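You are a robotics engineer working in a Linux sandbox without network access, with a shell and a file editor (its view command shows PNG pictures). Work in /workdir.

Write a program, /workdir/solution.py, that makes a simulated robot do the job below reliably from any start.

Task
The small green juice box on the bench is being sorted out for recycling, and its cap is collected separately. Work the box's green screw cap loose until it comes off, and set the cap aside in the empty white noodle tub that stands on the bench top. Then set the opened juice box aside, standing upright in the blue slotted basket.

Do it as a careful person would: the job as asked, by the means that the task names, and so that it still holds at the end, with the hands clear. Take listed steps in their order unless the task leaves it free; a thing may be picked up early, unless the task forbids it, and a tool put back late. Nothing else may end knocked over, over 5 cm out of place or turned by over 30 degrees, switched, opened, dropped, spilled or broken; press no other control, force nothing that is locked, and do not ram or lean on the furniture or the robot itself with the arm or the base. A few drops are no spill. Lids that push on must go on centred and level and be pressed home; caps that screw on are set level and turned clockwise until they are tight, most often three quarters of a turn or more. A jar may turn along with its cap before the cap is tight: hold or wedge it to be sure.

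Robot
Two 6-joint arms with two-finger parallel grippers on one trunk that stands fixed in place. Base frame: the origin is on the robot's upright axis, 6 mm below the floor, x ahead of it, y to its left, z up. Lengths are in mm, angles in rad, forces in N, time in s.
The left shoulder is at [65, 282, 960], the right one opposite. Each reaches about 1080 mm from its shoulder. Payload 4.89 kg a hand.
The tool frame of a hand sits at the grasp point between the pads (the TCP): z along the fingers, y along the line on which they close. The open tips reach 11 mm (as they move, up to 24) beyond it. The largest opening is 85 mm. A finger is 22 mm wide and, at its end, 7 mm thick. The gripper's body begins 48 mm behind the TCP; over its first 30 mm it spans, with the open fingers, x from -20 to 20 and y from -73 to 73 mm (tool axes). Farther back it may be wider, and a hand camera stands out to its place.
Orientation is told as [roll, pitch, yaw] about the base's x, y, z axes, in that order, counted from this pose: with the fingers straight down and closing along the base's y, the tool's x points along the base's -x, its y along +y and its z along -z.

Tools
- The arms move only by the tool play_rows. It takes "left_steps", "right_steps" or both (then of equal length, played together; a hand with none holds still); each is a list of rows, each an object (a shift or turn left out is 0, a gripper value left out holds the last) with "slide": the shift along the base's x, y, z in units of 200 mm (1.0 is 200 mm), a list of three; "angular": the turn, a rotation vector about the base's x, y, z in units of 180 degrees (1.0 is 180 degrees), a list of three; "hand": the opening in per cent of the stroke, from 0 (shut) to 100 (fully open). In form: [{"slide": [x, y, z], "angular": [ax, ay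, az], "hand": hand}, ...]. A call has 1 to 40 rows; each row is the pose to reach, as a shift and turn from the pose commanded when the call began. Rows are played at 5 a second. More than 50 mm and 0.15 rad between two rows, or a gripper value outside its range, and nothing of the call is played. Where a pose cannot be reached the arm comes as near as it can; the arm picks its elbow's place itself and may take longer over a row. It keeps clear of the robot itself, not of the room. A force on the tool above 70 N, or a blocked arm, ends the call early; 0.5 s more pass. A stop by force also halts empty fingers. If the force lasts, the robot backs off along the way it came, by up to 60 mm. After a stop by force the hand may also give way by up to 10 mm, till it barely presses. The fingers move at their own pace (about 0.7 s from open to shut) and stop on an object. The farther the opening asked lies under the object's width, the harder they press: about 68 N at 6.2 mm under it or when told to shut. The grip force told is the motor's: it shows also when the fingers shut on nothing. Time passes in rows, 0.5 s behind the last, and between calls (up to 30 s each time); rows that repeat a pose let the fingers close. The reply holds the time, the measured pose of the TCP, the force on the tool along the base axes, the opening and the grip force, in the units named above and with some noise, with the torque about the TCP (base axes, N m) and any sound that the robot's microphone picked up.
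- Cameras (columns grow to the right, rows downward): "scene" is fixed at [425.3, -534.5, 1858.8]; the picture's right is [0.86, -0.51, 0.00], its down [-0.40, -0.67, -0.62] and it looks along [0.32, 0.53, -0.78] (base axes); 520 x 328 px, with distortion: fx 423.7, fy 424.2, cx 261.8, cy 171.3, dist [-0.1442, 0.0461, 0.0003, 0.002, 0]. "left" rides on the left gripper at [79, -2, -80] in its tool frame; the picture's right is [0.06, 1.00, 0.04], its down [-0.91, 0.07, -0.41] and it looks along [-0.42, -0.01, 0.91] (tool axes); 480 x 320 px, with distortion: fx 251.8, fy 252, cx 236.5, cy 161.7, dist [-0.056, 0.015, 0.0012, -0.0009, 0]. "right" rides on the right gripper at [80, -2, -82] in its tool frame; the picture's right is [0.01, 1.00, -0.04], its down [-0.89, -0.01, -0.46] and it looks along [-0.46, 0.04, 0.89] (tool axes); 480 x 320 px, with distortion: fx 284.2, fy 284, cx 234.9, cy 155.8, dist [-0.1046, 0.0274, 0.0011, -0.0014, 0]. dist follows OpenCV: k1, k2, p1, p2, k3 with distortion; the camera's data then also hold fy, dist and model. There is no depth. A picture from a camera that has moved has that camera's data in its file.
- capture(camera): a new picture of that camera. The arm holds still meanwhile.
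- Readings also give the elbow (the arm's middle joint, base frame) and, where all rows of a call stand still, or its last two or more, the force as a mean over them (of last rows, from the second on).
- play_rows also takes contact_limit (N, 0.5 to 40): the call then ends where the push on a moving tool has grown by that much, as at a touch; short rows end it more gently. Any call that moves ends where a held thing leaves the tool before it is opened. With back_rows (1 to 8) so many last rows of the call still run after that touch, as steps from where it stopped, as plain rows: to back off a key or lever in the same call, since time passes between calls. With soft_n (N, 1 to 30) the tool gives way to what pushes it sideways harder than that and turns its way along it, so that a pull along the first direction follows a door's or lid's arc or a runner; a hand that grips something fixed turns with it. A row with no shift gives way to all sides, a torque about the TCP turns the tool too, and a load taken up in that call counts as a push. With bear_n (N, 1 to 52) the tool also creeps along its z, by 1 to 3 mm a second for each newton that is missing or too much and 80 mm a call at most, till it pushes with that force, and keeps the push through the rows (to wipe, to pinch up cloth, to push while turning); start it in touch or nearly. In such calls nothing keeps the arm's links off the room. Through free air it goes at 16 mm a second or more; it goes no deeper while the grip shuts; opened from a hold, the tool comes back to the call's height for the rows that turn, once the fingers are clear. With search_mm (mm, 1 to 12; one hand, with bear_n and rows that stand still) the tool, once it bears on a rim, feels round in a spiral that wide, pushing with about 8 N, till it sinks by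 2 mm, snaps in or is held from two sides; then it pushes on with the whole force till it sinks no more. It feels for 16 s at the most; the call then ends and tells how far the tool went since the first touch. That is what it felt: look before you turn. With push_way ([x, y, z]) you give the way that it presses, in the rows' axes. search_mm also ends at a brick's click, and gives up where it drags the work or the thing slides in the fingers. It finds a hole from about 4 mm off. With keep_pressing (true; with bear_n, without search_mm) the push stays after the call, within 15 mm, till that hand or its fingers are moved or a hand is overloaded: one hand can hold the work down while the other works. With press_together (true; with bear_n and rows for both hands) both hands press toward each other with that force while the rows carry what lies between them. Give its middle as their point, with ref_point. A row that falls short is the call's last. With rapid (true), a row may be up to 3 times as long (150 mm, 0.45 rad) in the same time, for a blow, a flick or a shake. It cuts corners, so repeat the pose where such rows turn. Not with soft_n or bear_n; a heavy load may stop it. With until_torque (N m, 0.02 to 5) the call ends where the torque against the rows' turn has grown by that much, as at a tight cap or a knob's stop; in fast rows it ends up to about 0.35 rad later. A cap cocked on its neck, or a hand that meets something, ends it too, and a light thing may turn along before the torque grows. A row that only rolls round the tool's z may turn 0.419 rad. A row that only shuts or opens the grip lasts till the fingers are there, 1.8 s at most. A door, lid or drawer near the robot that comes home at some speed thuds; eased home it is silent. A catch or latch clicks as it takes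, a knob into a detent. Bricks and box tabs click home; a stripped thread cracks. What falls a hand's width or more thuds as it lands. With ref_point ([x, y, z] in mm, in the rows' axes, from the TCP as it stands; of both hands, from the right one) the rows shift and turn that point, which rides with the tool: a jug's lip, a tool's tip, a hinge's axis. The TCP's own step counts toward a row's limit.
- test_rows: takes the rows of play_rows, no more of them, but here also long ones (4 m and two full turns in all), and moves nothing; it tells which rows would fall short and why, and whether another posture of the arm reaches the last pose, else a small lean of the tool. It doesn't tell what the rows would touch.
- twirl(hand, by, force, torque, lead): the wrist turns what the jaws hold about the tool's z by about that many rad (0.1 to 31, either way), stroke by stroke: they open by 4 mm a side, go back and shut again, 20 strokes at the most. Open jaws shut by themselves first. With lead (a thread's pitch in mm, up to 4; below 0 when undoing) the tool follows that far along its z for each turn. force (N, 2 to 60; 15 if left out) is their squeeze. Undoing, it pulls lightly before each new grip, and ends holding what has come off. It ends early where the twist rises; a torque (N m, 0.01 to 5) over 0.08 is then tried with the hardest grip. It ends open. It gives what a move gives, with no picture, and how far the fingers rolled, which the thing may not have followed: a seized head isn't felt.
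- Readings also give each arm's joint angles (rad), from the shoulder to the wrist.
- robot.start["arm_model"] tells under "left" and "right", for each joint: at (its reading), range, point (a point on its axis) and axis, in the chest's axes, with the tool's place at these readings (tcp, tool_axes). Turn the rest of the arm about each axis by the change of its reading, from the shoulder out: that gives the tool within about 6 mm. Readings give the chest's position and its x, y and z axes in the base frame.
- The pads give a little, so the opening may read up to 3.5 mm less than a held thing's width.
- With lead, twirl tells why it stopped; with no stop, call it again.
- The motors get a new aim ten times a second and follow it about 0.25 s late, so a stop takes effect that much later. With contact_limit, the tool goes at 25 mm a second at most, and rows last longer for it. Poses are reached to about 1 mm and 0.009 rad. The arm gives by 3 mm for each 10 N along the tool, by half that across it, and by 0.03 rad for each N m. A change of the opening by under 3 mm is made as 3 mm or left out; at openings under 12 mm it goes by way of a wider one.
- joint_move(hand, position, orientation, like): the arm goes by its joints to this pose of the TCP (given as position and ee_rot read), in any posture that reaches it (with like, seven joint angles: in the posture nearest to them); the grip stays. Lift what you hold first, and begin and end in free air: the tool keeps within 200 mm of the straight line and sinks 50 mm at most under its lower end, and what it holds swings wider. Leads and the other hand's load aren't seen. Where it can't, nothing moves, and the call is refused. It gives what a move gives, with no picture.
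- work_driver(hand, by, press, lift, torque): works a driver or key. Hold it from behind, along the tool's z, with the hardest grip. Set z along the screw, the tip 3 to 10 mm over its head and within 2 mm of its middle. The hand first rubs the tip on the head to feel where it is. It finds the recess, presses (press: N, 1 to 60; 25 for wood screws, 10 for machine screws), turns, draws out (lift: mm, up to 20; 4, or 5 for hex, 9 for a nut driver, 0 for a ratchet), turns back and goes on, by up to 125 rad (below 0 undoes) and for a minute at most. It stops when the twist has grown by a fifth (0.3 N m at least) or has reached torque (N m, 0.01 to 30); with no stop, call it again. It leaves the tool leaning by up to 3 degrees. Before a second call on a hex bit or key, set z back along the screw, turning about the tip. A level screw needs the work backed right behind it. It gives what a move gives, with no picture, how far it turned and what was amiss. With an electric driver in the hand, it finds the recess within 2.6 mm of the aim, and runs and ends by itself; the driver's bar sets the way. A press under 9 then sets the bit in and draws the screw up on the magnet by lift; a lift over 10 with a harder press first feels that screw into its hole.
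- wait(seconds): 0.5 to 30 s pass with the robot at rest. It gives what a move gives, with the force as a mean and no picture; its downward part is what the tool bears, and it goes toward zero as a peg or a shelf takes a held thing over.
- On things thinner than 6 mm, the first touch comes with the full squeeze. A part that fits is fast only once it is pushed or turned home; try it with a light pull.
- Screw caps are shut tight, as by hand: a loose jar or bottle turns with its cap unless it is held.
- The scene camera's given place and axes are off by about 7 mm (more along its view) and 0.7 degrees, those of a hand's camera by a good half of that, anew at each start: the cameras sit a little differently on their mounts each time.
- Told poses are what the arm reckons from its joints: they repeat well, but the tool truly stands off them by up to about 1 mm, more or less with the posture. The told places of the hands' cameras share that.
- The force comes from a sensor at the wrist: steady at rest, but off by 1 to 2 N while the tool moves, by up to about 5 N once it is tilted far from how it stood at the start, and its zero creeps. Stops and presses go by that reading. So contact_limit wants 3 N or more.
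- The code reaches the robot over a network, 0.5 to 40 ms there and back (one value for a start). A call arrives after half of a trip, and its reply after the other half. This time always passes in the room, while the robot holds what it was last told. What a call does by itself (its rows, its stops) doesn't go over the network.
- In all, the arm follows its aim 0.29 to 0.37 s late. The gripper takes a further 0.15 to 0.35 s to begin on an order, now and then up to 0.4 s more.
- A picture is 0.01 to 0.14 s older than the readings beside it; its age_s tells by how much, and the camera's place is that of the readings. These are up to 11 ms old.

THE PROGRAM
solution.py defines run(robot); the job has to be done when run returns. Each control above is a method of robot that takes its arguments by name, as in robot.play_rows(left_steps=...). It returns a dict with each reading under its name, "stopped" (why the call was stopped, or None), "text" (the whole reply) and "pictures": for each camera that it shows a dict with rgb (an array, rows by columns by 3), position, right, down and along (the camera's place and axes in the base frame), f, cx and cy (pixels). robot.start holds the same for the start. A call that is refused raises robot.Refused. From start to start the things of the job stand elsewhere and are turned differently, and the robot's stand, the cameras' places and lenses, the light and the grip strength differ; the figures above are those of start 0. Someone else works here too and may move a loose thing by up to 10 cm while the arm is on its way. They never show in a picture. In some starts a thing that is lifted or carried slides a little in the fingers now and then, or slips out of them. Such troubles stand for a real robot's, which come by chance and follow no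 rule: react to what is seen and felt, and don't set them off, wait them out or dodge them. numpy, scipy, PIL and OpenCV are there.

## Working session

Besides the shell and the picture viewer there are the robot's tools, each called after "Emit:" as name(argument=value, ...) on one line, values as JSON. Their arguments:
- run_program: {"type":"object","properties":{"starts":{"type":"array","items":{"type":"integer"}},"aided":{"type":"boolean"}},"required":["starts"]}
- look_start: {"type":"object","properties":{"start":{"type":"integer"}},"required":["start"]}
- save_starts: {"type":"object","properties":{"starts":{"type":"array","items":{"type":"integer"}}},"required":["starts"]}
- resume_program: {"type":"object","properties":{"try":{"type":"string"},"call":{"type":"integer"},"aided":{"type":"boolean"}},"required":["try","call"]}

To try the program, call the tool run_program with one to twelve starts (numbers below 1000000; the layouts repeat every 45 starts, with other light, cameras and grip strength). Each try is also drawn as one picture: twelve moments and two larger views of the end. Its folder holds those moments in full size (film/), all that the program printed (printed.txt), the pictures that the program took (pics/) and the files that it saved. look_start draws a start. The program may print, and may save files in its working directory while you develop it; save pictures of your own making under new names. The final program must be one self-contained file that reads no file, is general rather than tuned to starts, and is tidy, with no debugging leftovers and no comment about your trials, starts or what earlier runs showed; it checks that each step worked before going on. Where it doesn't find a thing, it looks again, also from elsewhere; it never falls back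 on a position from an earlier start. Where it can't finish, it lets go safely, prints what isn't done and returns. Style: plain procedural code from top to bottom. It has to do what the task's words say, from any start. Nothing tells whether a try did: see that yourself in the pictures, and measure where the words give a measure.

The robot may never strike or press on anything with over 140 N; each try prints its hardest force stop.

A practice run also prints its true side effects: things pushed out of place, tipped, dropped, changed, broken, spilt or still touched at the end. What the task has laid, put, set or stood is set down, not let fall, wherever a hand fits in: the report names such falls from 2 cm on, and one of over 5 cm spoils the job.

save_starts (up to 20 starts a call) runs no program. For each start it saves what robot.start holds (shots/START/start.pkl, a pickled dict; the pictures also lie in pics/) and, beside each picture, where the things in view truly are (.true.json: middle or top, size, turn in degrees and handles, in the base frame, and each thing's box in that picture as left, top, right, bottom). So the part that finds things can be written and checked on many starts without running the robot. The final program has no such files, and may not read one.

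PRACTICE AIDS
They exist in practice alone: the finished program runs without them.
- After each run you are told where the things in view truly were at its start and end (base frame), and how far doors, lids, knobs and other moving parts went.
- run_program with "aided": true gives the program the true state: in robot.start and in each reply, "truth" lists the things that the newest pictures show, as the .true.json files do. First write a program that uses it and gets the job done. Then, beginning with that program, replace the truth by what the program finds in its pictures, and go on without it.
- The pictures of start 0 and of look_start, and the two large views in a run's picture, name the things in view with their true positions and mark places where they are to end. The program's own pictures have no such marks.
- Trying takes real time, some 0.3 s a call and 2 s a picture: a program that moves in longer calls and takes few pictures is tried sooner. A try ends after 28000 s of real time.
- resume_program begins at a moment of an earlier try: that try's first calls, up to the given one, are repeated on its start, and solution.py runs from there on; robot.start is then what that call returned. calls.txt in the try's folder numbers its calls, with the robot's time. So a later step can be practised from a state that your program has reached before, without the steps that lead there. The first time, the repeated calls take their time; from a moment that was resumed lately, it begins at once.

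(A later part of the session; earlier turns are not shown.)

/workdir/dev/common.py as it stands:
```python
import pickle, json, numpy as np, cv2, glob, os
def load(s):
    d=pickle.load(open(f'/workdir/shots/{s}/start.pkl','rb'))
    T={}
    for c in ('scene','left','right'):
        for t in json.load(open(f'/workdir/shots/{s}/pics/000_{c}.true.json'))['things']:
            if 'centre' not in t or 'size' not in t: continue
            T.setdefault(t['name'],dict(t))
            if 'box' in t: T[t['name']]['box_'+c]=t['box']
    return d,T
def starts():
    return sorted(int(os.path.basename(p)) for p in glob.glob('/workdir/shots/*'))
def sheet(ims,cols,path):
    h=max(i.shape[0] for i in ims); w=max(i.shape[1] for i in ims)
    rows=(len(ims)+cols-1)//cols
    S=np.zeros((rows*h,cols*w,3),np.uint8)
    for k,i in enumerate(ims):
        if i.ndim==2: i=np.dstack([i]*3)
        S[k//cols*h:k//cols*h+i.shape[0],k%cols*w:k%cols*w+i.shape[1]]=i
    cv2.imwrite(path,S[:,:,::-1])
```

View /workdir/view/sc0.png

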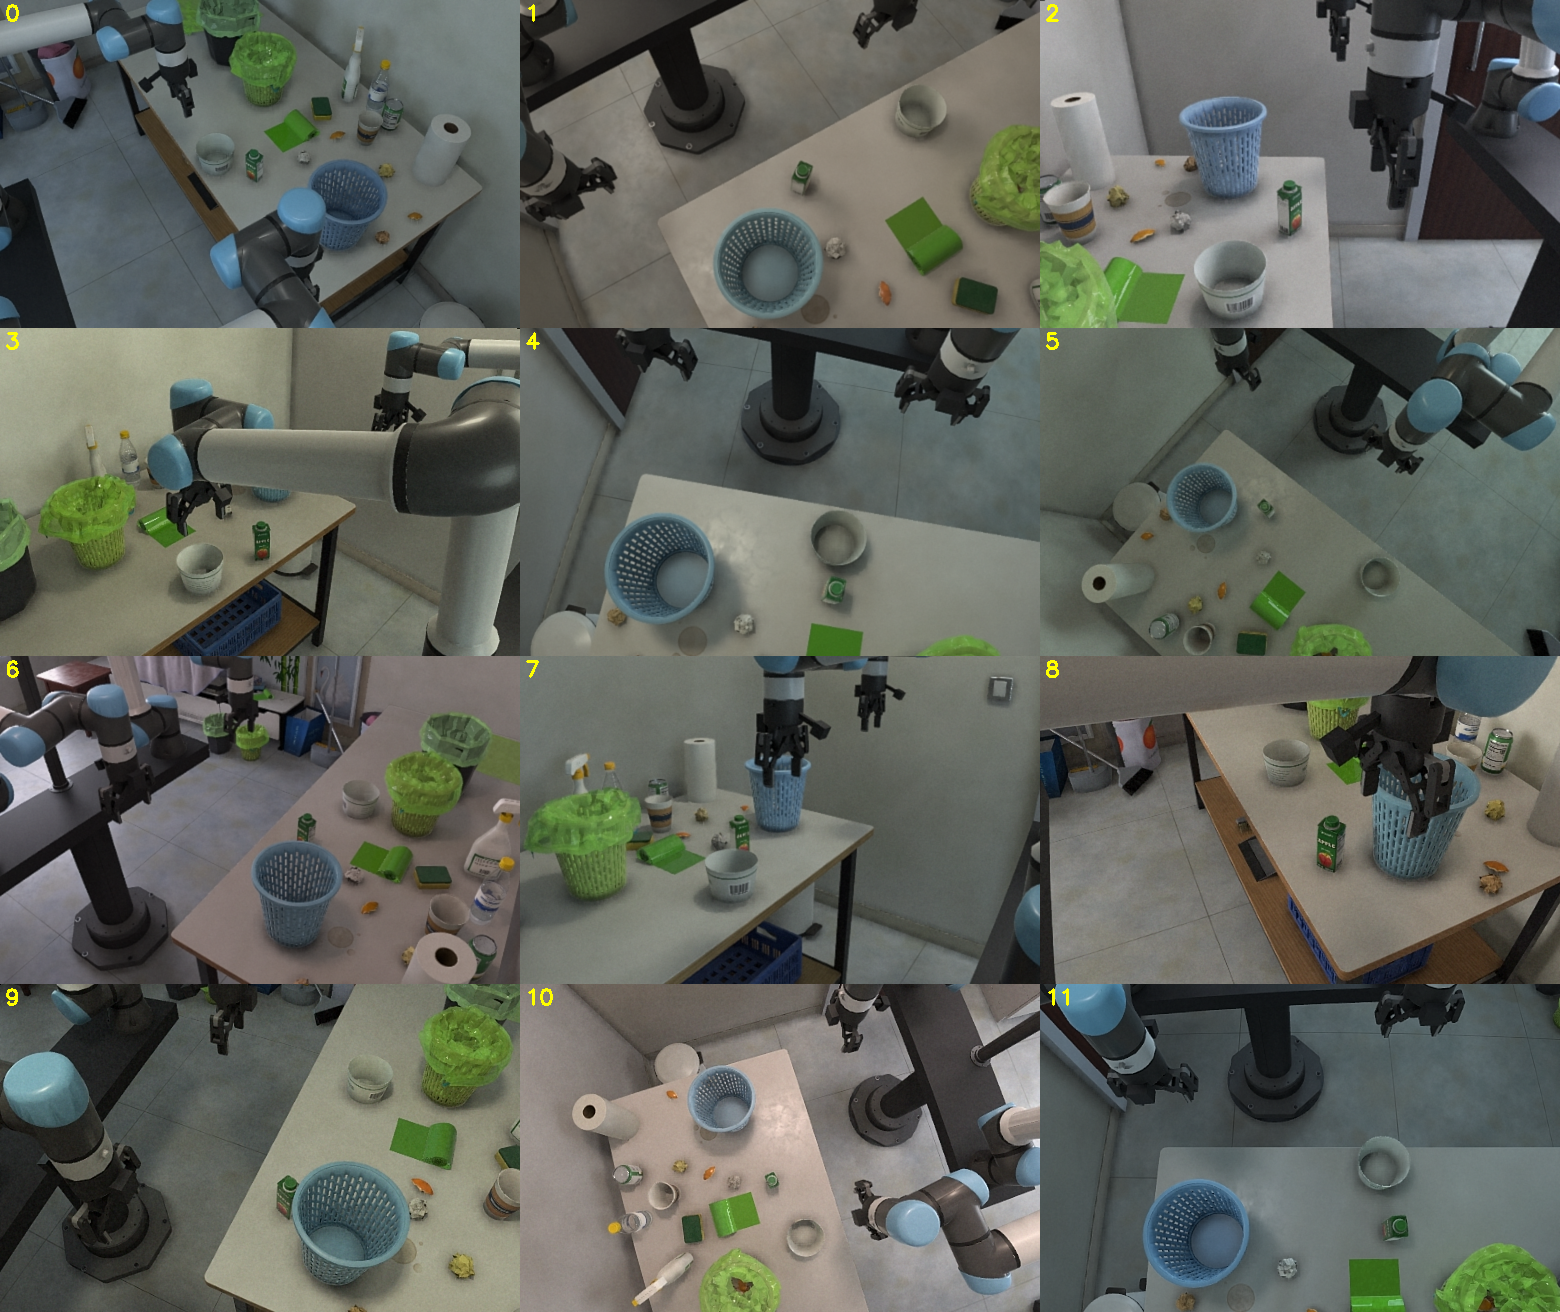

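View /workdir/view/sc1.png

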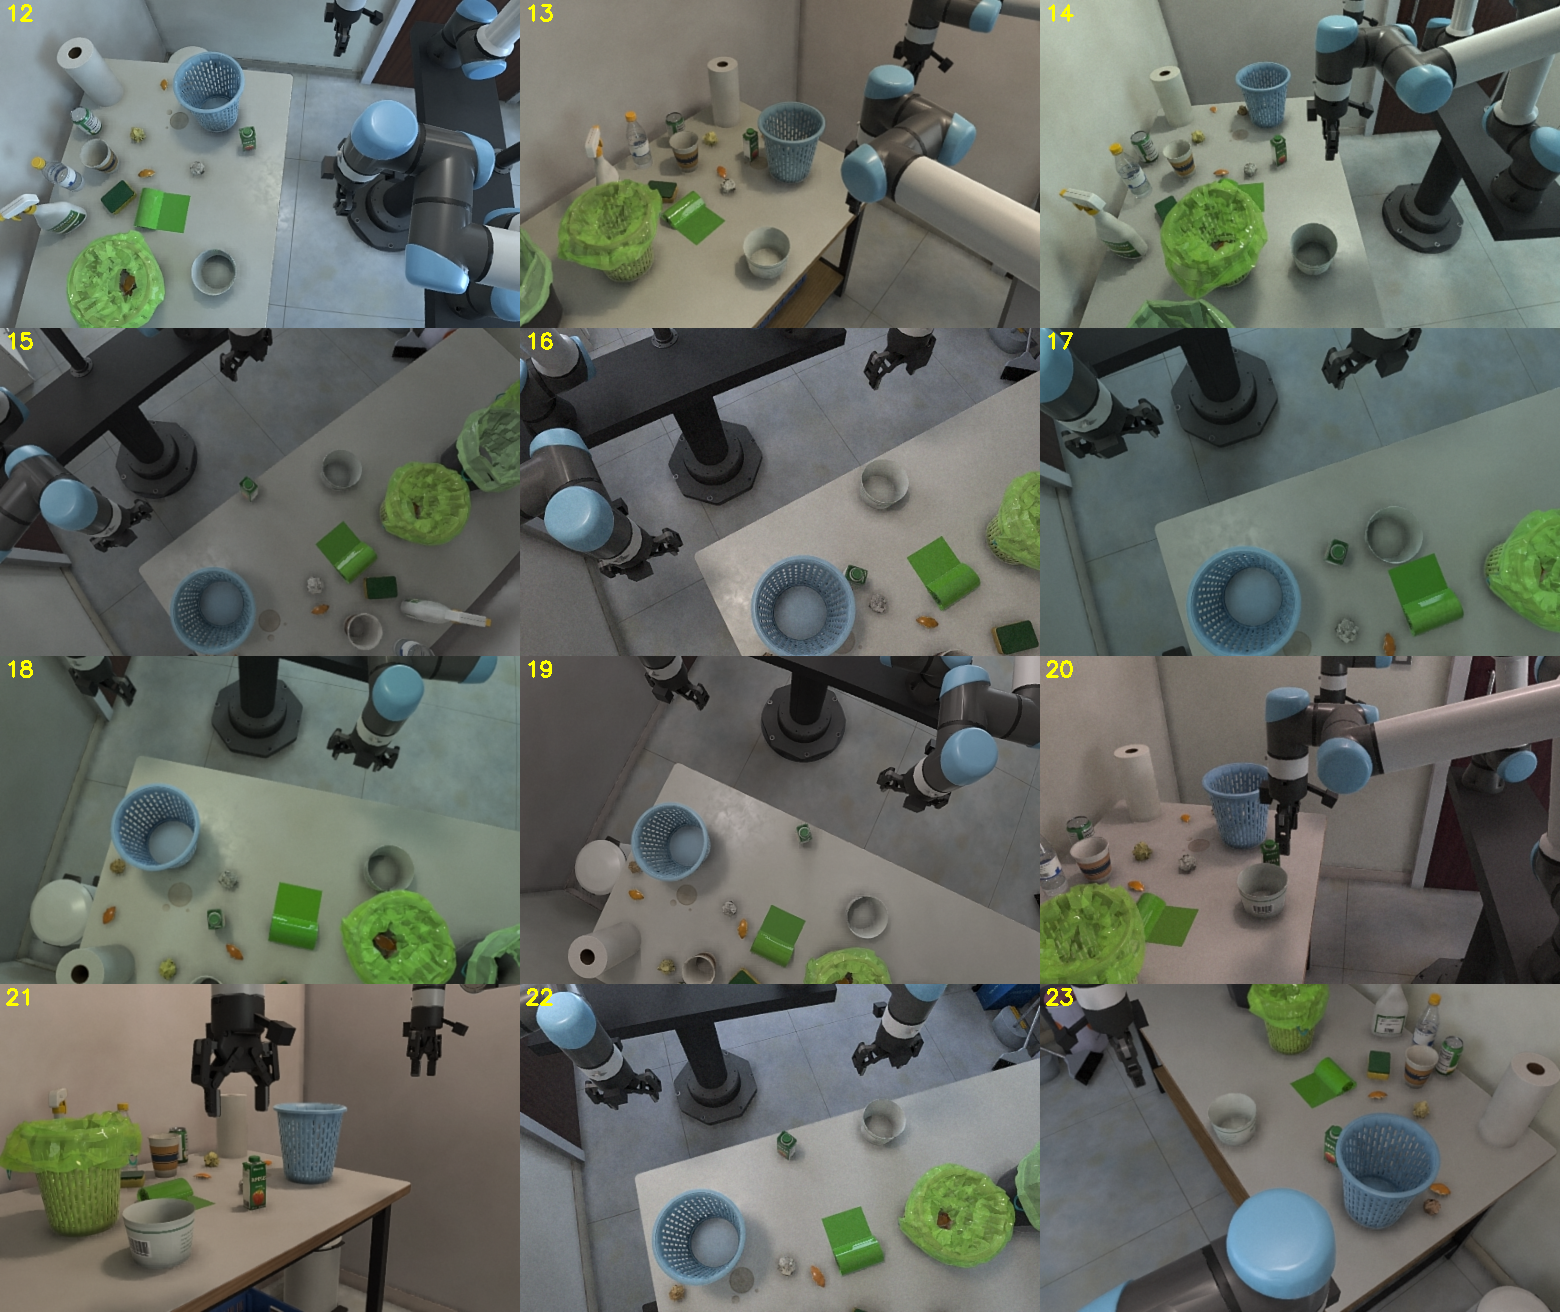

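View /workdir/view/sc2.png

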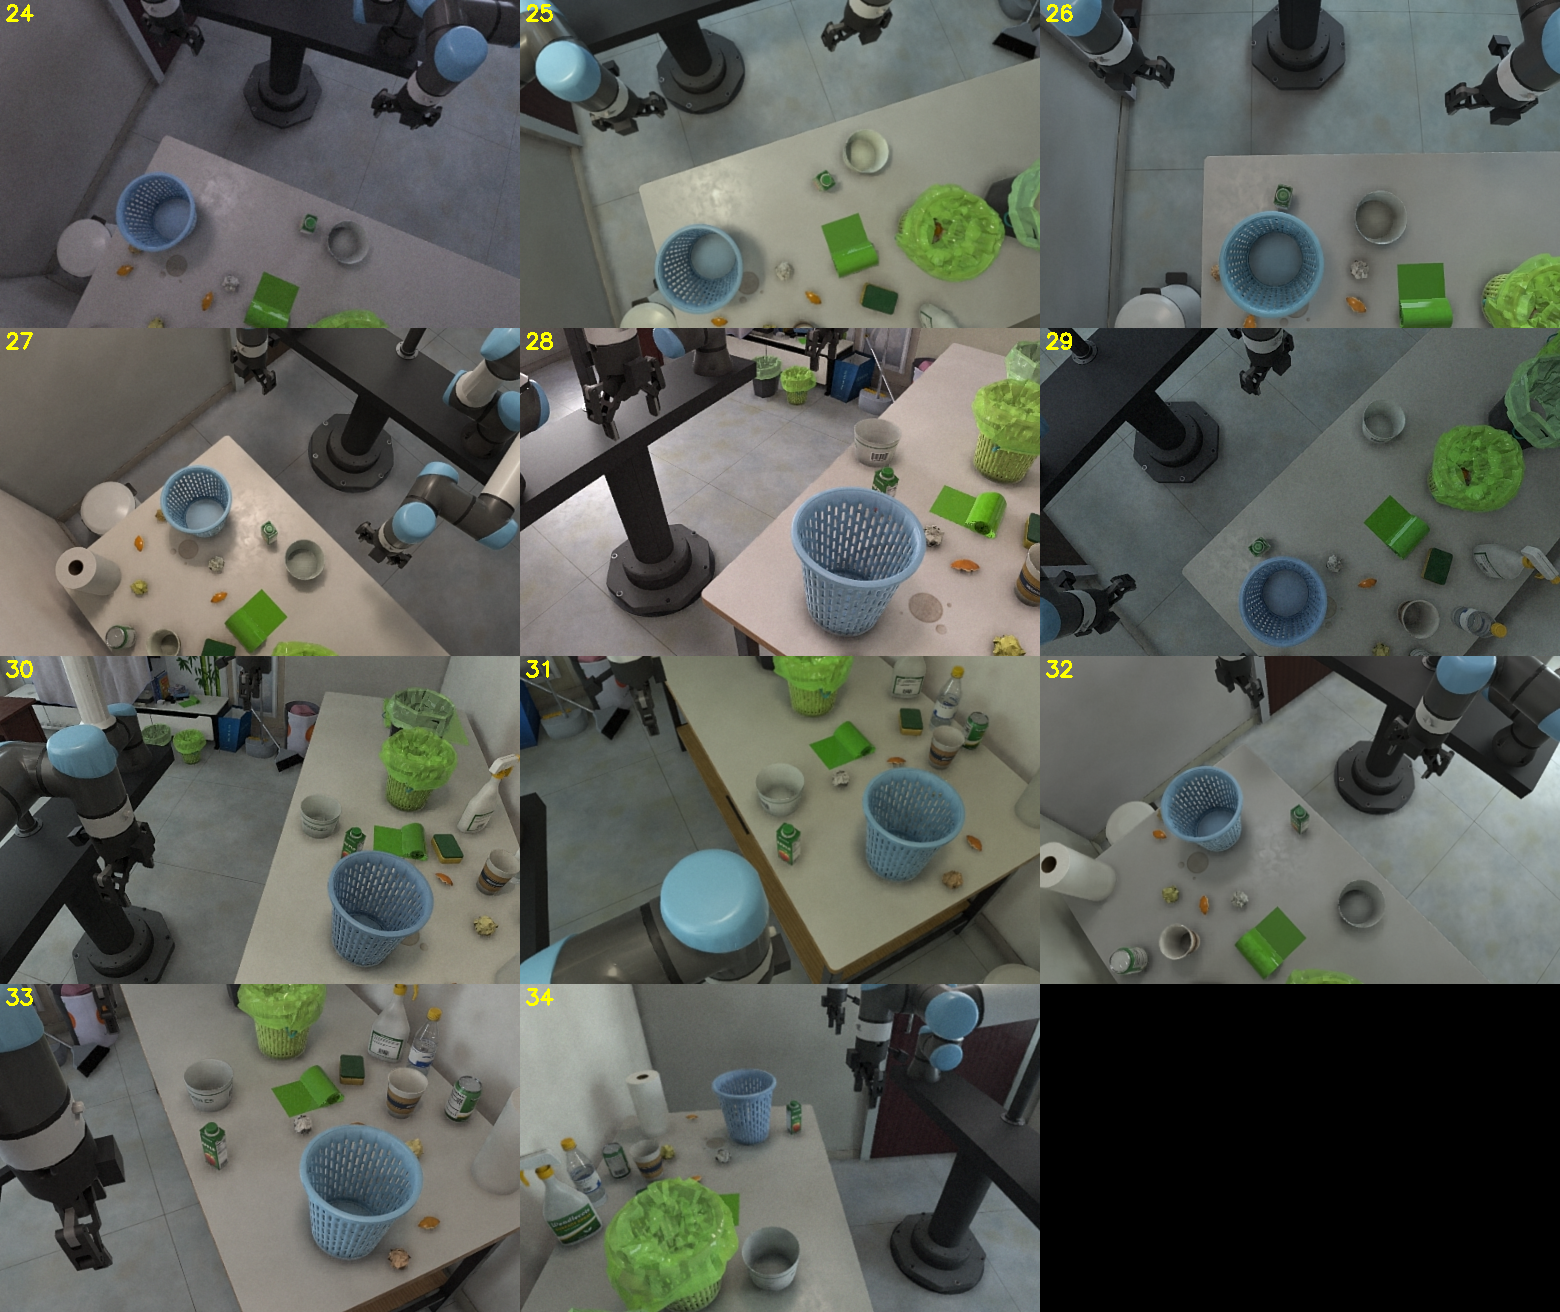

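```bash
cd /workdir/dev; cat > lib0.py <<'E'
import numpy as np, cv2, pickle
from scipy.spatial.transform import Rotation
UP=np.array([0,0,1.]); R_DOWN=np.diag([-1.,1,-1]); SIDE={'left':-1,'right':1}
class S: pass
def unit(v): return v/np.linalg.norm(v,axis=-1,keepdims=True)
def turn(v): return Rotation.from_rotvec(v).as_matrix()
def rotvec(R): return Rotation.from_matrix(R).as_rotvec()
def call(name,**kw):
    S.now=getattr(S.robot,name)(**kw); return S.now
def pose(h):
    return np.array(S.now[h+'_position'],float), Rotation.from_euler('xyz',S.now[h+'_ee_rot']).as_matrix()@R_DOWN
def posture(h,p,R):
    s=SIDE[h]; B=np.array([60,-420.*s,960]); t=R[:,2]
    w2=p-242*t; d=w2-B; r=np.hypot(d[0],d[1]); phi=np.arctan2(d[1],d[0])-s*np.arcsin(134/r)
    e=np.array([np.cos(phi),np.sin(phi),0]); n=np.cross(UP,e); u=unit(np.cross(t,n))
    a,b=(d-100*u)@e,(d-100*u)[2]; D=np.hypot(a,b)
    q3=np.arccos(np.clip((D*D-425**2-392**2)/(2*425*392),-1,1)); q2=np.arctan2(a,b)-np.arctan2(392*np.sin(q3),425+392*np.cos(q3))
    q4=q2+q3+np.arctan2(u[2],u@e); q5=np.arccos(s*t@n); q6=s*np.arctan2(np.cross(-u,R[:,0])@t,-u@R[:,0])
    return np.array([s*phi,q2,q3,q4,q5,q6]),D
def facing(az,tilt,roll=0):
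    "fingers lean by tilt toward az; roll 0: camera on the lower side"
    return turn(UP*np.radians(az))@turn([0,-np.radians(tilt),0])@R_DOWN@turn([0,0,np.radians(roll)])
def path(h,p0,R0,p1,R1,step=40,rstep=0.12):
    c=np.cross(R0[:,2],R1[:,2]); sw=c/max(np.linalg.norm(c),1e-9)*np.arctan2(np.linalg.norm(c),R0[:,2]@R1[:,2])
    tw=rotvec((turn(sw)@R0).T@R1)[2]
    want=SIDE[h]*(posture(h,p1,R1)[0][5]-posture(h,p0,R0)[0][5])
    k=round((want-tw)/(2*np.pi)); tw+=2*np.pi*k
    n=int(max(1,np.ceil(np.linalg.norm(p1-p0)/step),np.ceil(np.hypot(np.linalg.norm(sw),tw)/rstep)))
    if k==0: return [(p0+(p1-p0)*f,turn(rotvec(R1@R0.T)*f)@R0) for f in np.arange(1,n+1)/n]
    return [(p0+(p1-p0)*f,turn(sw*f)@R0@turn([0,0,tw*f])) for f in np.arange(1,n+1)/n]
def go(h,p,R=None,gap=None,step=40,**kw):
    p0,R0=pose(h); p=np.array(p,float); R=R0 if R is None else R
    P=path(h,p0,R0,p,R,step)
    for i in range(0,len(P),24):
        rows=[dict(slide=((a-p0)/200).tolist(),angular=(rotvec(b@R0.T)/np.pi).tolist()) for a,b in P[i:i+24]]
        if gap is not None:
            for r in rows: r['hand']=min(100,gap/.85)
        r=call('play_rows',**{h+'_steps':rows},**kw)
        if r['stopped']: print('STOP',h,r['stopped']); break
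        p0,R0=P[min(i+23,len(P)-1)]
    a,b=pose(h)
    print('go',h,p.round(1),'err',(a-p).round(1),rotvec(b@R.T).round(3),'F',r[h+'_wrist_force'],'gap',r[h+'_finger_gap'],r[h+'_grip_force'],'pics',list(r.get('pictures',{})))
    return r
def grip(h,gap):
    r=call('play_rows',**{h+'_steps':[dict(hand=min(100,gap/.85))]})
    print('grip',h,gap,'->',r[h+'_finger_gap'],r[h+'_grip_force'],'F',r[h+'_wrist_force'],r[h+'_moment'],r['stopped']); return r
SH=[]
def snap(c,tag=''):
    r=call('capture',camera=c); SH.append((tag,c,{k:v for k,v in r.items()})); pickle.dump(SH,open('shots.pkl','wb')); return r
def true(name,r=None):
    L=[t for t in (r or S.robot.start)['truth'] if t['name']==name]
    return min(L,key=lambda t:t['centre'][1]) if L else None
E
cat > e1.py <<'E'
def run(robot):
    S.robot=robot; S.now=robot.start
    for h in SIDE: print(posture(h,*pose(h)),S.now[h+'_joint angles'])
    c=robot.start['pictures']['scene']
    z=c['down']; R=np.column_stack([c['right'],np.cross(z,c['right']),z]); R=Rotation.from_matrix(R).as_matrix()
    p=c['position']+430*c['along']+70*c['down']
    print(p,R,posture('left',p,R))
    go('left',p,R); print(S.now['text']); snap('scene','side85')
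    grip('left',27); snap('scene','side27')
    go('left',p,R@turn([0,0,np.pi/2])); snap('scene','front27')
    grip('left',0); snap('scene','front0')
    grip('left',50); snap('scene','front50')
    grip('left',85); snap('scene','front85')
    lid=np.array(true('lid')['centre']); tub=np.array(true('noodle tub')['centre'])
    go('left',tub+[0,0,200],facing(0,0)); snap('left','tub')
    go('left',tub+[0,0,100],facing(0,0)); snap('left','tub')
    go('left',lid+[0,0,130],facing(0,0)); snap('left','lid')
    go('left',lid+[0,0,40],facing(0,0)); snap('left','lid')
    go('left',lid+[0,0,40],facing(-90,0)); snap('left','lid')
    go('left',lid+[-60,60,50],facing(-45,30,0)); snap('left','lid')
    go('left',lid+[-100,0,50],facing(0,50,0)); snap('left','lid')
E
cat lib0.py e1.py > ../solution.py
```

```text
(no output)
```

Emit:
run_program(starts=[2], aided=true)

```text
start 2: the program crashed; ended at 4 s after 4 calls; force stops 0; side effects: none; picture: runs/004_start2/film.png
truly, at the start (base frame, mm): juice box middle [747.0, -23.0, 813.0], turned -131.0 degrees; noodle tub middle [860.0, 170.0, 797.0], turned 81.0 degrees; lid middle [747.0, -23.0, 870.0], turned -131.0 degrees; waste basket middle [894.0, -217.0, 859.0], turned 9.0 degrees
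truly, at the end (base frame, mm): juice box middle [747.0, -23.0, 813.0], turned -131.0 degrees; noodle tub middle [860.0, 170.0, 797.0], turned 81.0 degrees; lid middle [747.0, -23.0, 870.0], turned -131.0 degrees; waste basket middle [894.0, -217.0, 859.0], turned 9.0 degrees; green basket's bag middle [1096.0, 373.0, 893.0]; green basket's bag drawstring middle [1104.0, 377.0, 896.0]; waste basket middle [1097.0, 371.0, 859.0], turned -6.0 degrees; wad of stained kitchen paper middle [1098.0, 371.0, 794.0], turned 79.0 degrees
(array([0.07588049, 0.24134792, 1.5639437 , 1.80728616, 1.57094395,
       0.07388035]), np.float64(580.1484971244281)) [0.075, 0.241, 0.0, 1.564, 1.806, 1.571, 0.075]
(array([3.91082190e-04, 1.52180967e-01, 1.56296706e+00, 1.71515681e+00,
       1.56879635e+00, 4.39109097e-03]), np.float64(580.4288795072414)) [0.0, 0.152, 0.0, 1.564, 1.716, 1.569, 0.003]
[ 752.896  327.258 1029.452] [[-9.96921013e-01  6.70344582e-02  4.06801480e-02]
 [ 7.84123251e-02  8.52380758e-01  5.17009237e-01]
 [-1.75412899e-05  5.18607198e-01 -8.55012616e-01]] (array([0.12074112, 0.54801477, 1.23832146, 1.76074135, 2.11547708,
       0.0494016 ]), np.float64(665.6124532112956))
go left [ 752.9  327.3 1029.5] err [ 0.  -0.4  0.6] [-0.002  0.002  0.003] F [1.7, -0.5, 0.3] gap 85.1 0.0 pics []
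time_s: 1.7
left_position: [752.9, 326.9, 1030.1]
left_ee_rot: [0.543, 0.002, -0.075]
left_wrist_force: [1.7, -0.5, 0.3]
left_moment: [0.01, 0.18, 0.1]
left_finger_gap: 85.1
left_grip_force: 0.0
left_joint angles: [0.12, 0.548, 0.0, 1.234, 1.754, 2.114, 0.052]
left_elbow: [279.0, 386.0, 1323.1]
right_position: [612.2, -285.4, 1081.7]
right_ee_rot: [0.002, -0.002, -0.004]
right_wrist_force: [-0.5, -0.1, 0.0]
right_moment: [0.02, -0.07, -0.01]
right_finger_gap: 85.1
right_grip_force: 0.1
right_joint angles: [0.0, 0.152, 0.0, 1.564, 1.716, 1.569, 0.003]
right_elbow: [124.0, -413.0, 1379.9]
left joints allow a turn about the tool's z of: [2.967, -2.967]
chest position: [0.1, 0.1, 959.9]
chest axes: [[1.0, 0.0, 0.0], [0.0, 1.0, 0.0], [0.0, 0.0, 1.0]]
grip left 27 -> 27.1 0.0 F [1.6, -0.5, 0.4] [0.0, 0.18, 0.1] None
Traceback (most recent call last):
  File "solution.py", line 62, in run
    go('left',p,R@turn([0,0,np.pi/2])); snap('scene','front27')
    ~~^^^^^^^^^^^^^^^^^^^^^^^^^^^^^^^^
  File "solution.py", line 32, in go
    p0,R0=pose(h); p=np.array(p,float); R=R0 if R is None else R
          ~~~~^^^
  File "solution.py", line 11, in pose
    return np.array(S.now[h+'_position'],float), Rotation.from_euler('xyz',S.now[h+'_ee_rot']).as_matrix()@R_DOWN
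                    ~~~~~^^^^^^^^^^^^^^^
KeyError: 'left_position'
```

```bash
cd /workdir/dev; python3 - <<'E'
s=open('lib0.py').read()
s=s.replace("r=call('capture',camera=c); SH.append((tag,c,{k:v for k,v in r.items()}))","r=S.robot.capture(camera=c); SH.append((tag,c,{**S.now,**r}))")
open('lib0.py','w').write(s)
E
cat lib0.py e1.py > ../solution.py
```

```text
(no output)
```

Emit:
run_program(starts=[2], aided=true)

```text
start 2: the program ran to its end; ended at 28 s after 26 calls; force stops 0; side effects: none; picture: runs/005_start2/film.png
truly, at the start (base frame, mm): juice box middle [747.0, -23.0, 813.0], turned -131.0 degrees; noodle tub middle [860.0, 170.0, 797.0], turned 81.0 degrees; lid middle [747.0, -23.0, 870.0], turned -131.0 degrees; waste basket middle [894.0, -217.0, 859.0], turned 9.0 degrees
truly, at the end (base frame, mm): juice box middle [747.0, -23.0, 813.0], turned -131.0 degrees; noodle tub middle [860.0, 170.0, 797.0], turned 81.0 degrees; lid middle [747.0, -23.0, 870.0], turned -131.0 degrees; waste basket middle [894.0, -217.0, 859.0], turned 9.0 degrees; paper ball middle [996.0, -49.0, 775.0], turned -53.0 degrees
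571, 0.075]
(array([3.91082190e-04, 1.52180967e-01, 1.56296706e+00, 1.71515681e+00,
       1.56879635e+00, 4.39109097e-03]), np.float64(580.4288795072414)) [0.0, 0.152, 0.0, 1.564, 1.716, 1.569, 0.003]
[ 752.896  327.258 1029.452] [[-9.96921013e-01  6.70344582e-02  4.06801480e-02]
 [ 7.84123251e-02  8.52380758e-01  5.17009237e-01]
 [-1.75412899e-05  5.18607198e-01 -8.55012616e-01]] (array([0.12074112, 0.54801477, 1.23832146, 1.76074135, 2.11547708,
       0.0494016 ]), np.float64(665.6124532112956))
go left [ 752.9  327.3 1029.5] err [ 0.  -0.4  0.6] [-0.002  0.002  0.003] F [1.7, -0.5, 0.3] gap 85.1 0.0 pics []
time_s: 1.7
left_position: [752.9, 326.9, 1030.1]
left_ee_rot: [0.543, 0.002, -0.075]
left_wrist_force: [1.7, -0.5, 0.3]
left_moment: [0.01, 0.18, 0.1]
left_finger_gap: 85.1
left_grip_force: 0.0
left_joint angles: [0.12, 0.548, 0.0, 1.234, 1.754, 2.114, 0.052]
left_elbow: [279.0, 386.0, 1323.1]
right_position: [612.2, -285.4, 1081.7]
right_ee_rot: [0.002, -0.002, -0.004]
right_wrist_force: [-0.5, -0.1, 0.0]
right_moment: [0.02, -0.07, -0.01]
right_finger_gap: 85.1
right_grip_force: 0.1
right_joint angles: [0.0, 0.152, 0.0, 1.564, 1.716, 1.569, 0.003]
right_elbow: [124.0, -413.0, 1379.9]
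left joints allow a turn about the tool's z of: [2.967, -2.967]
chest position: [0.1, 0.1, 959.9]
chest axes: [[1.0, 0.0, 0.0], [0.0, 1.0, 0.0], [0.0, 0.0, 1.0]]
grip left 27 -> 27.1 0.0 F [1.8, -0.5, 0.6] [-0.01, 0.2, 0.11] None
go left [ 752.9  327.3 1029.5] err [-0.2 -0.2  0.3] [ 0.002 -0.    -0.002] F [1.4, -0.5, 0.2] gap 27.1 0.0 pics []
grip left 0 -> 0.0 41.3 F [1.6, 0.2, 0.2] [-0.06, 0.16, 0.09] None
grip left 50 -> 50.2 0.2 F [1.5, -0.4, 0.3] [0.0, 0.14, 0.1] None
grip left 85 -> 85.1 0.0 F [1.5, -0.2, 0.2] [-0.01, 0.15, 0.1] None
go left [860. 170. 997.] err [-0.6  0.6  0. ] [-0.002 -0.005 -0.   ] F [-0.3, -0.1, 0.3] gap 85.1 0.0 pics []
go left [860. 170. 897.] err [ 1.   0.1 -0.5] [0. 0. 0.] F [0.1, -0.1, 0.3] gap 85.1 0.0 pics []
go left [ 747.  -23. 1000.] err [-0.8 -0.3  0.1] [ 0.     0.    -0.002] F [0.6, 0.4, -0.3] gap 85.1 0.0 pics []
go left [747. -23. 910.] err [0.8 0.5 0.1] [0. 0. 0.] F [0.2, 0.4, 0.7] gap 85.1 0.0 pics []
go left [747. -23. 910.] err [ 0.1 -0.1  0.3] [0.    0.    0.002] F [0.6, -0.3, -0.1] gap 85.1 0.0 pics []
go left [687.  37. 920.] err [-0.7  0.1  0.3] [-0.001 -0.004  0.002] F [-0.8, -0.2, -1.0] gap 85.1 0.1 pics []
go left [647. -23. 920.] err [-0.2  0.  -0.5] [ 0.001  0.002 -0.   ] F [0.0, -0.6, -0.7] gap 85.1 0.1 pics []
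```

```bash
cd /workdir/dev; ls ../runs/005_start2 ../runs/005_start2/pics | head -60 | tr '\n' ' '; cat >> common.py <<'E'
def proj(c,P):
    P=np.asarray(P,float); d=P-c['position']; z=d@c['along']; x=d@c['right']/z; y=d@c['down']/z
    k1,k2,p1,p2,k3=c['dist']; r=x*x+y*y; g=1+r*(k1+r*(k2+r*k3))
    return np.stack([c['f']*(x*g+2*p1*x*y+p2*(r+2*x*x))+c['cx'],c['fy']*(y*g+p1*(r+2*y*y)+2*p2*x*y)+c['cy']],-1)
E
cat > b.py <<'E'
from common import *
from lib0 import *
SH=pickle.load(open('../runs/005_start2/shots.pkl','rb'))
ims=[]
for tag,c,r in SH[:6]:
    S.now=r; p,R=pose('left'); cam=r['pictures'][c]
    ax=R[:,0] if 'side' in tag else R[:,1]
    a,b=np.meshgrid(np.arange(-120,120,.5),np.arange(-200,40,.5))
    uv=proj(cam,p+a[...,None]*ax+b[...,None]*R[:,2]).astype(np.float32)
    im=cv2.remap(((cam['rgb']/255.)**.6*255).astype(np.uint8),uv[...,0],uv[...,1],cv2.INTER_CUBIC)
    for g in range(-120,120,20):
        for k in range(-200,40,20): cv2.circle(im,(2*(g+120),2*(k+200)),2 if g and k else 3,(255,0,0) if g and k else (255,255,0),-1)
    cv2.putText(im,tag,(5,20),0,.6,(255,255,0),2)
    ims.append(im)
sheet(ims,3,'../view/a.png')
sheet([r['pictures'][c]['rgb'] for t,c,r in SH[6:]],3,'../view/b.png')
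print(SH[-1][2].keys(), SH[-1][2]['truth'])
E
python3 b.py
```

```text
../runs/005_start2: calls.txt film film.png pics printed.txt shots.pkl solution.py  ../runs/005_start2/pics: 000_left.json 000_left.png 000_right.json 000_right.png 000_scene.json 000_scene.png 002_scene.json 002_scene.png 004_scene.json 004_scene.png 006_scene.json 006_scene.png 008_scene.json 008_scene.png 010_scene.json 010_scene.png 012_scene.json 012_scene.png 014_left.json 014_left.png 017_left.json 017_left.png 019_left.json 019_left.png 021_left.json 021_left.png 024_left.json 024_left.png 026_left.json 026_left.png 028_left.json 028_left.png dict_keys(['stopped', 'text', 'time_s', 'left_position', 'left_ee_rot', 'left_wrist_force', 'left_moment', 'left_finger_gap', 'left_grip_force', 'left_joint angles', 'left_elbow', 'right_position', 'right_ee_rot', 'right_wrist_force', 'right_moment', 'right_finger_gap', 'right_grip_force', 'right_joint angles', 'right_elbow', "left joints allow a turn about the tool's z of", 'chest position', 'chest axes', 'truth', 'pictures', 'taken']) [{'name': 'juice box', 'centre': [747.0, -23.0, 813.0], 'size': [48.0, 38.0, 118.0], 'yaw': -131.0, 'tilt': 0, 'foot_top_z': [754.0, 872.0]}, {'name': 'noodle tub', 'centre': [860.0, 170.0, 797.0], 'size': [124.0, 121.0, 85.0], 'yaw': 81.0, 'tilt': 0, 'foot_top_z': [754.0, 840.0]}, {'name': 'lid', 'centre': [747.0, -23.0, 870.0], 'size': [27.0, 27.0, 11.0], 'yaw': -131.0, 'tilt': 0, 'foot_top_z': [865.0, 876.0]}, {'name': 'waste basket', 'centre': [894.0, -217.0, 859.0], 'size': [207.0, 207.0, 210.0], 'yaw': 9.0, 'tilt': 0, 'foot_top_z': [754.0, 965.0]}, {'name': 'paper ball', 'centre': [996.0, -49.0, 775.0], 'size': [53.0, 49.0, 41.0], 'yaw': -53.0, 'tilt': 0, 'foot_top_z': [754.0, 795.0]}]
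```

View /workdir/view/a.png

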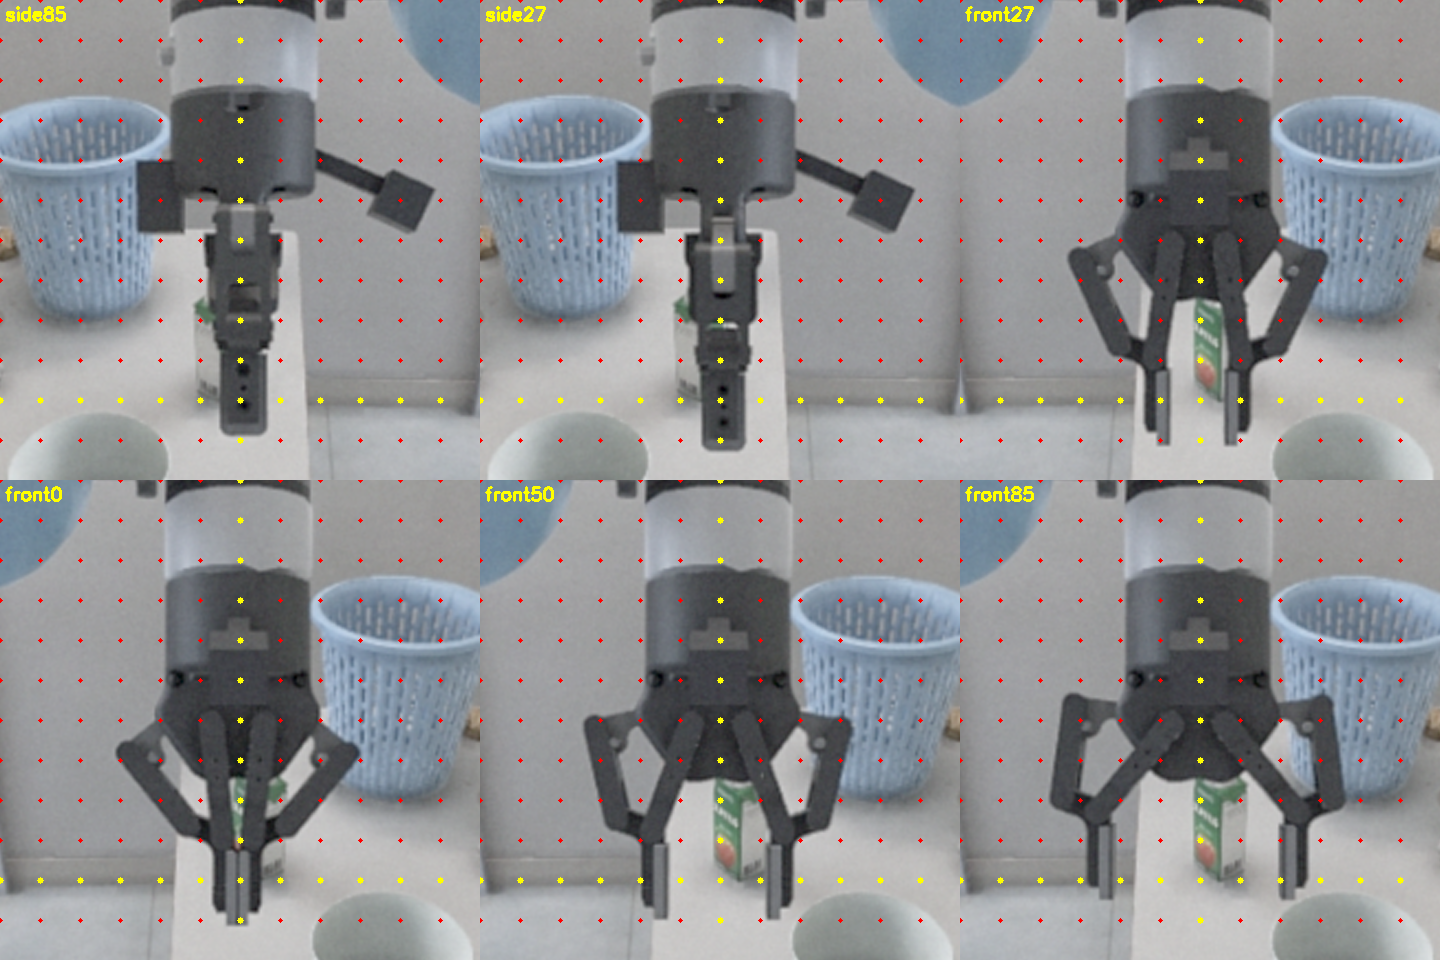

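View /workdir/view/b.png

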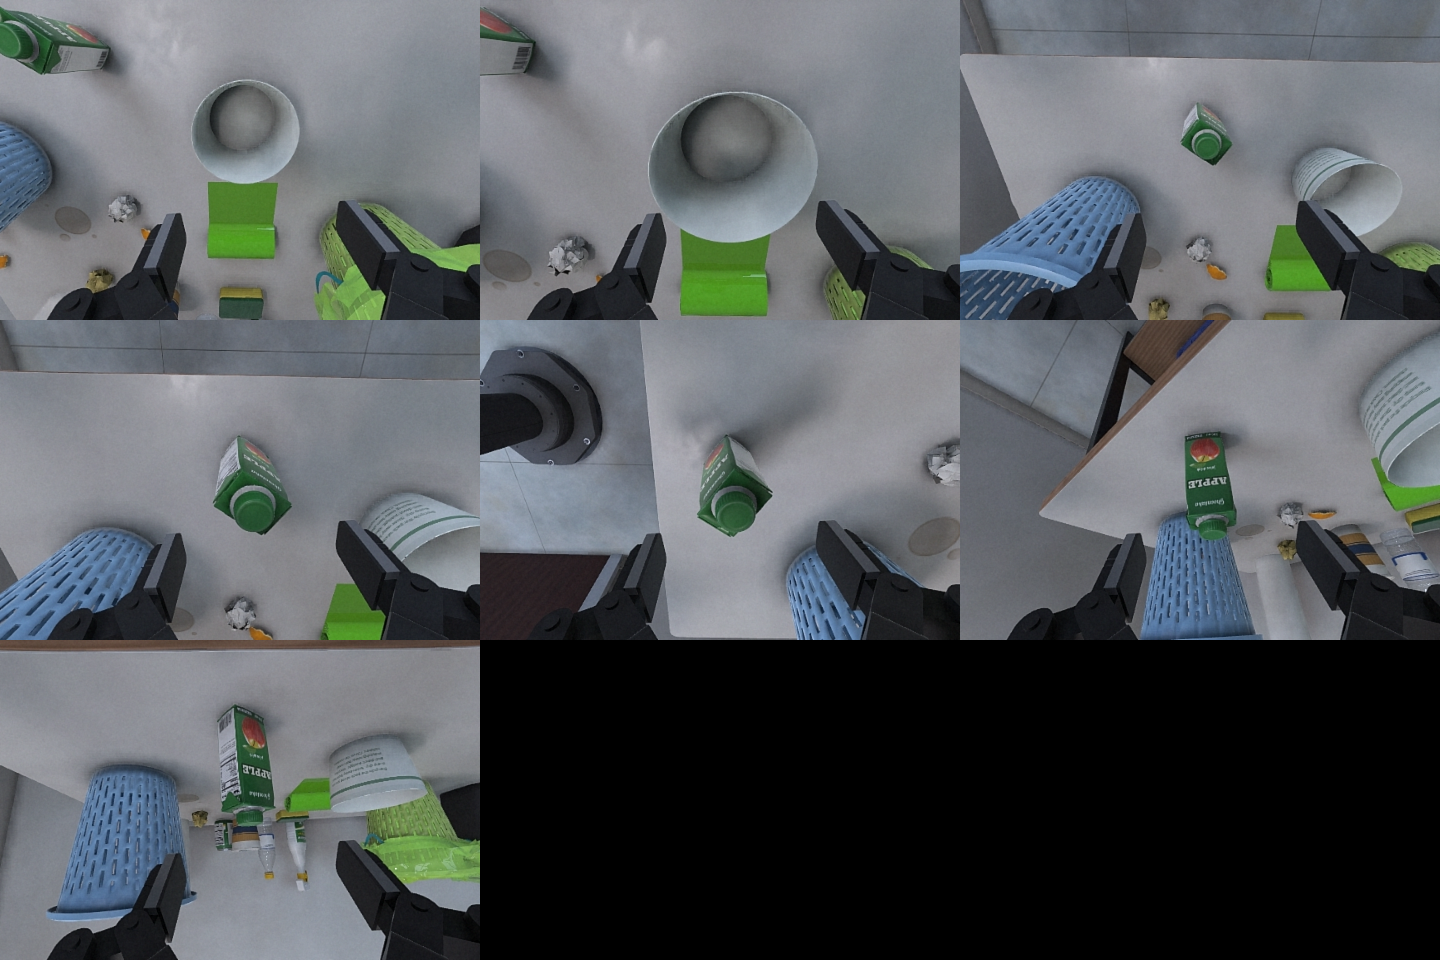

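```bash
cd /workdir/dev; cat > b.py <<'E'
from common import *
from lib0 import *
L=[]
for s in starts():
    d,T=load(s); S.now=d
    for h in SIDE:
        p,R=pose(h); c=d['pictures'][h]; L.append([*(R.T@(c['position']-p)),*(R.T@c['along']),(R.T@c['right'])[0],c['f'],c['dist'][0],*c['rgb'].shape[:2]])
np.set_printoptions(suppress=True,precision=2)
L=np.array(L); print(L.min(0),L.max(0),L.std(0),sep='\n')
SH=pickle.load(open('../runs/005_start2/shots.pkl','rb'))
ims=[]
C=np.array([747,-23,754.]); a=np.radians(-131); ex=np.array([np.cos(a),np.sin(a),0]); ey=np.cross(UP,ex)
for k in (6,8,9,10,11,12):
    tag,c,r=SH[k]; cam=r['pictures'][c]; u=proj(cam,C+[0,0,85]); Z=4
    M=np.array([[Z,0,250-Z*u[0]],[0,Z,250-Z*u[1]]])
    im=cv2.warpAffine(((cam['rgb']/255.)**.7*255).astype(np.uint8),M,(500,500),flags=cv2.INTER_CUBIC)
    P=[C+24*i*ex+19*j*ey+UP*z for i in(-1,1) for j in(-1,1) for z in(0,100)]+[C+[13.5*np.cos(t),13.5*np.sin(t),122] for t in np.arange(0,6.28,.5)]
    for q in proj(cam,P): cv2.circle(im,tuple(((q-u)*Z+250).round().astype(int).tolist()),2,(255,0,255),-1)
    ims.append(im)
sheet(ims,3,'../view/a.png')
E
python3 b.py
```

```text
[ 73.11  -6.1  -83.9   -0.51  -0.07   0.86  -0.1  211.9   -0.1  320.
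 480.  ]
[ 85.14   7.2  -76.    -0.35   0.07   0.93   0.1  290.2   -0.03 320.
 480.  ]
[ 2.83  3.72  2.22  0.05  0.04  0.02  0.06 18.49  0.02  0.    0.  ]
```

View /workdir/view/a.png

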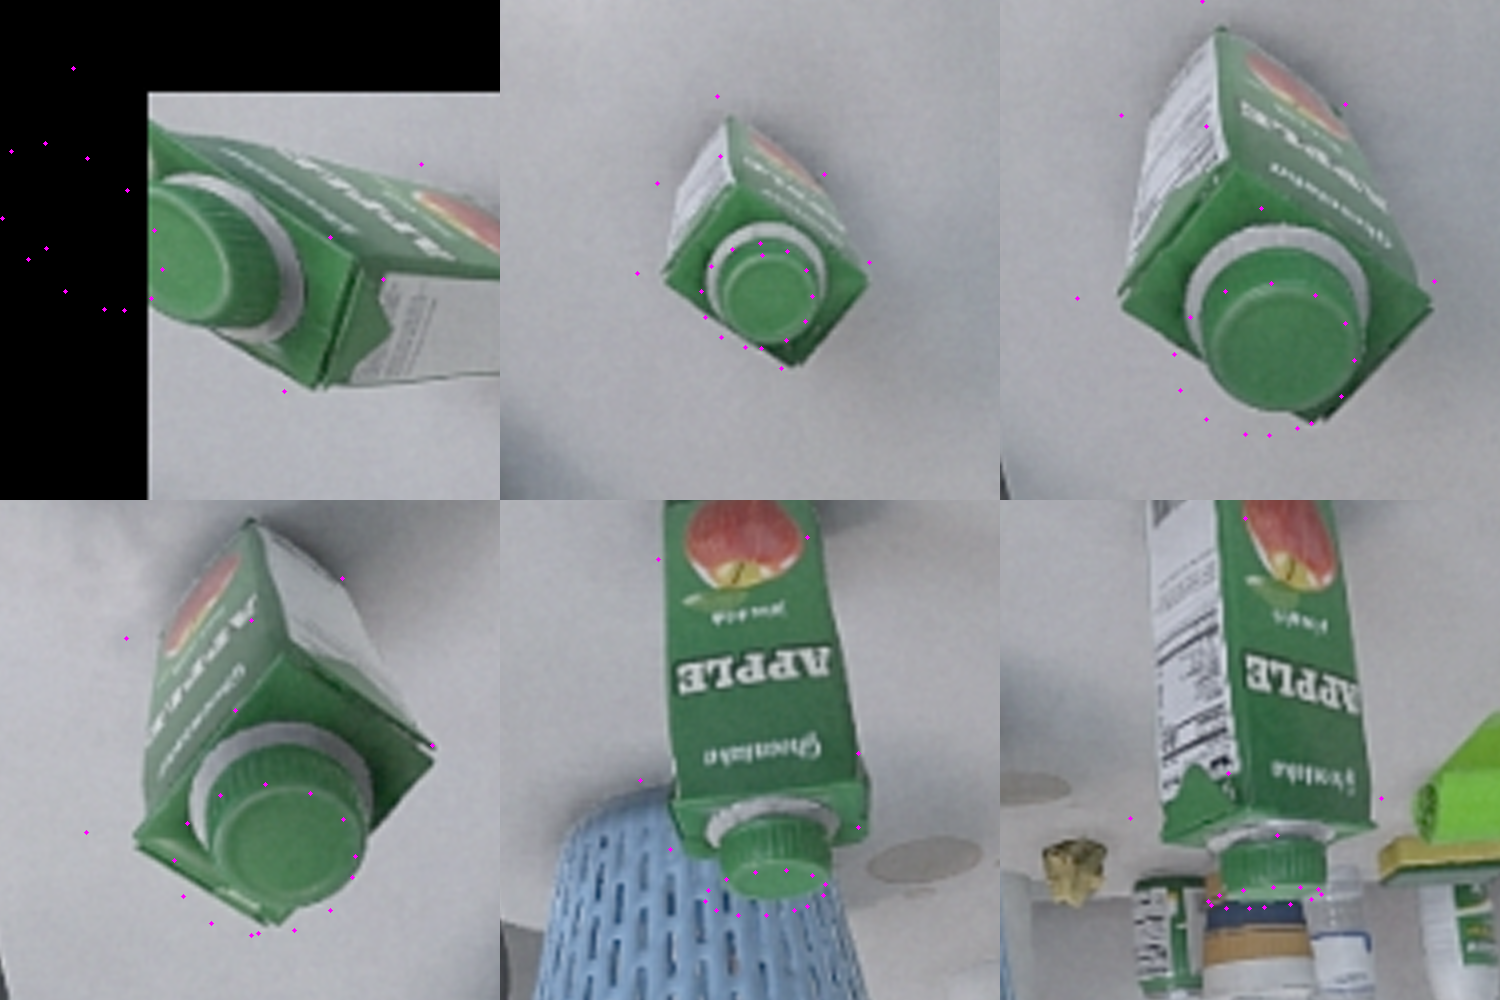

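```bash
cd /workdir/dev; cat > e2.py <<'E'
def run(robot):
    S.robot=robot; S.now=robot.start
    lid=np.array(true('lid')['centre']); tub=np.array(true('noodle tub')['centre']); box=true('juice box'); bas=np.array(true('waste basket')['centre'])
    z0=box['foot_top_z'][0]; foot=np.array([*lid[:2],z0]); az=(box['yaw']+90)%180-90
    R=facing(az,63); t=R[:,2]; p=foot+[0,0,55]-6*t
    go('right',p-80*t+[0,0,150],R); go('right',p-80*t,R); snap('right'); go('right',p,R,step=15); snap('right')
    for g in (44,41,38,35): grip('right',g)
    RL=facing(az,0)
    go('left',foot+[0,0,280],RL,gap=45); go('left',foot+[0,0,160],RL); go('left',foot+[0,0,135],RL,step=10); snap('left');snap('scene')
    for k in range(6):
        r=call('twirl',hand='left',by=-3.0,force=30,torque=1.5,lead=-3); print(r['text'].split('chest')[0] if k==0 else '',{a:b for a,b in r.items() if a not in ('text','truth','pictures') and a not in robot.start},r['stopped'],r['time_s'],r['left_position'],r['left_ee_rot'],r['left_finger_gap'],r['left_grip_force'],r['right_finger_gap'],r['right_grip_force'])
        q=snap('scene'); print(true('lid',q),true('juice box',q))
        if r['left_grip_force']>3: break
    p,R=pose('left'); go('left',p+[0,0,40],step=10,contact_limit=8); snap('left'); snap('scene')
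E
cat lib0.py e2.py > ../solution.py
```

```text
(no output)
```

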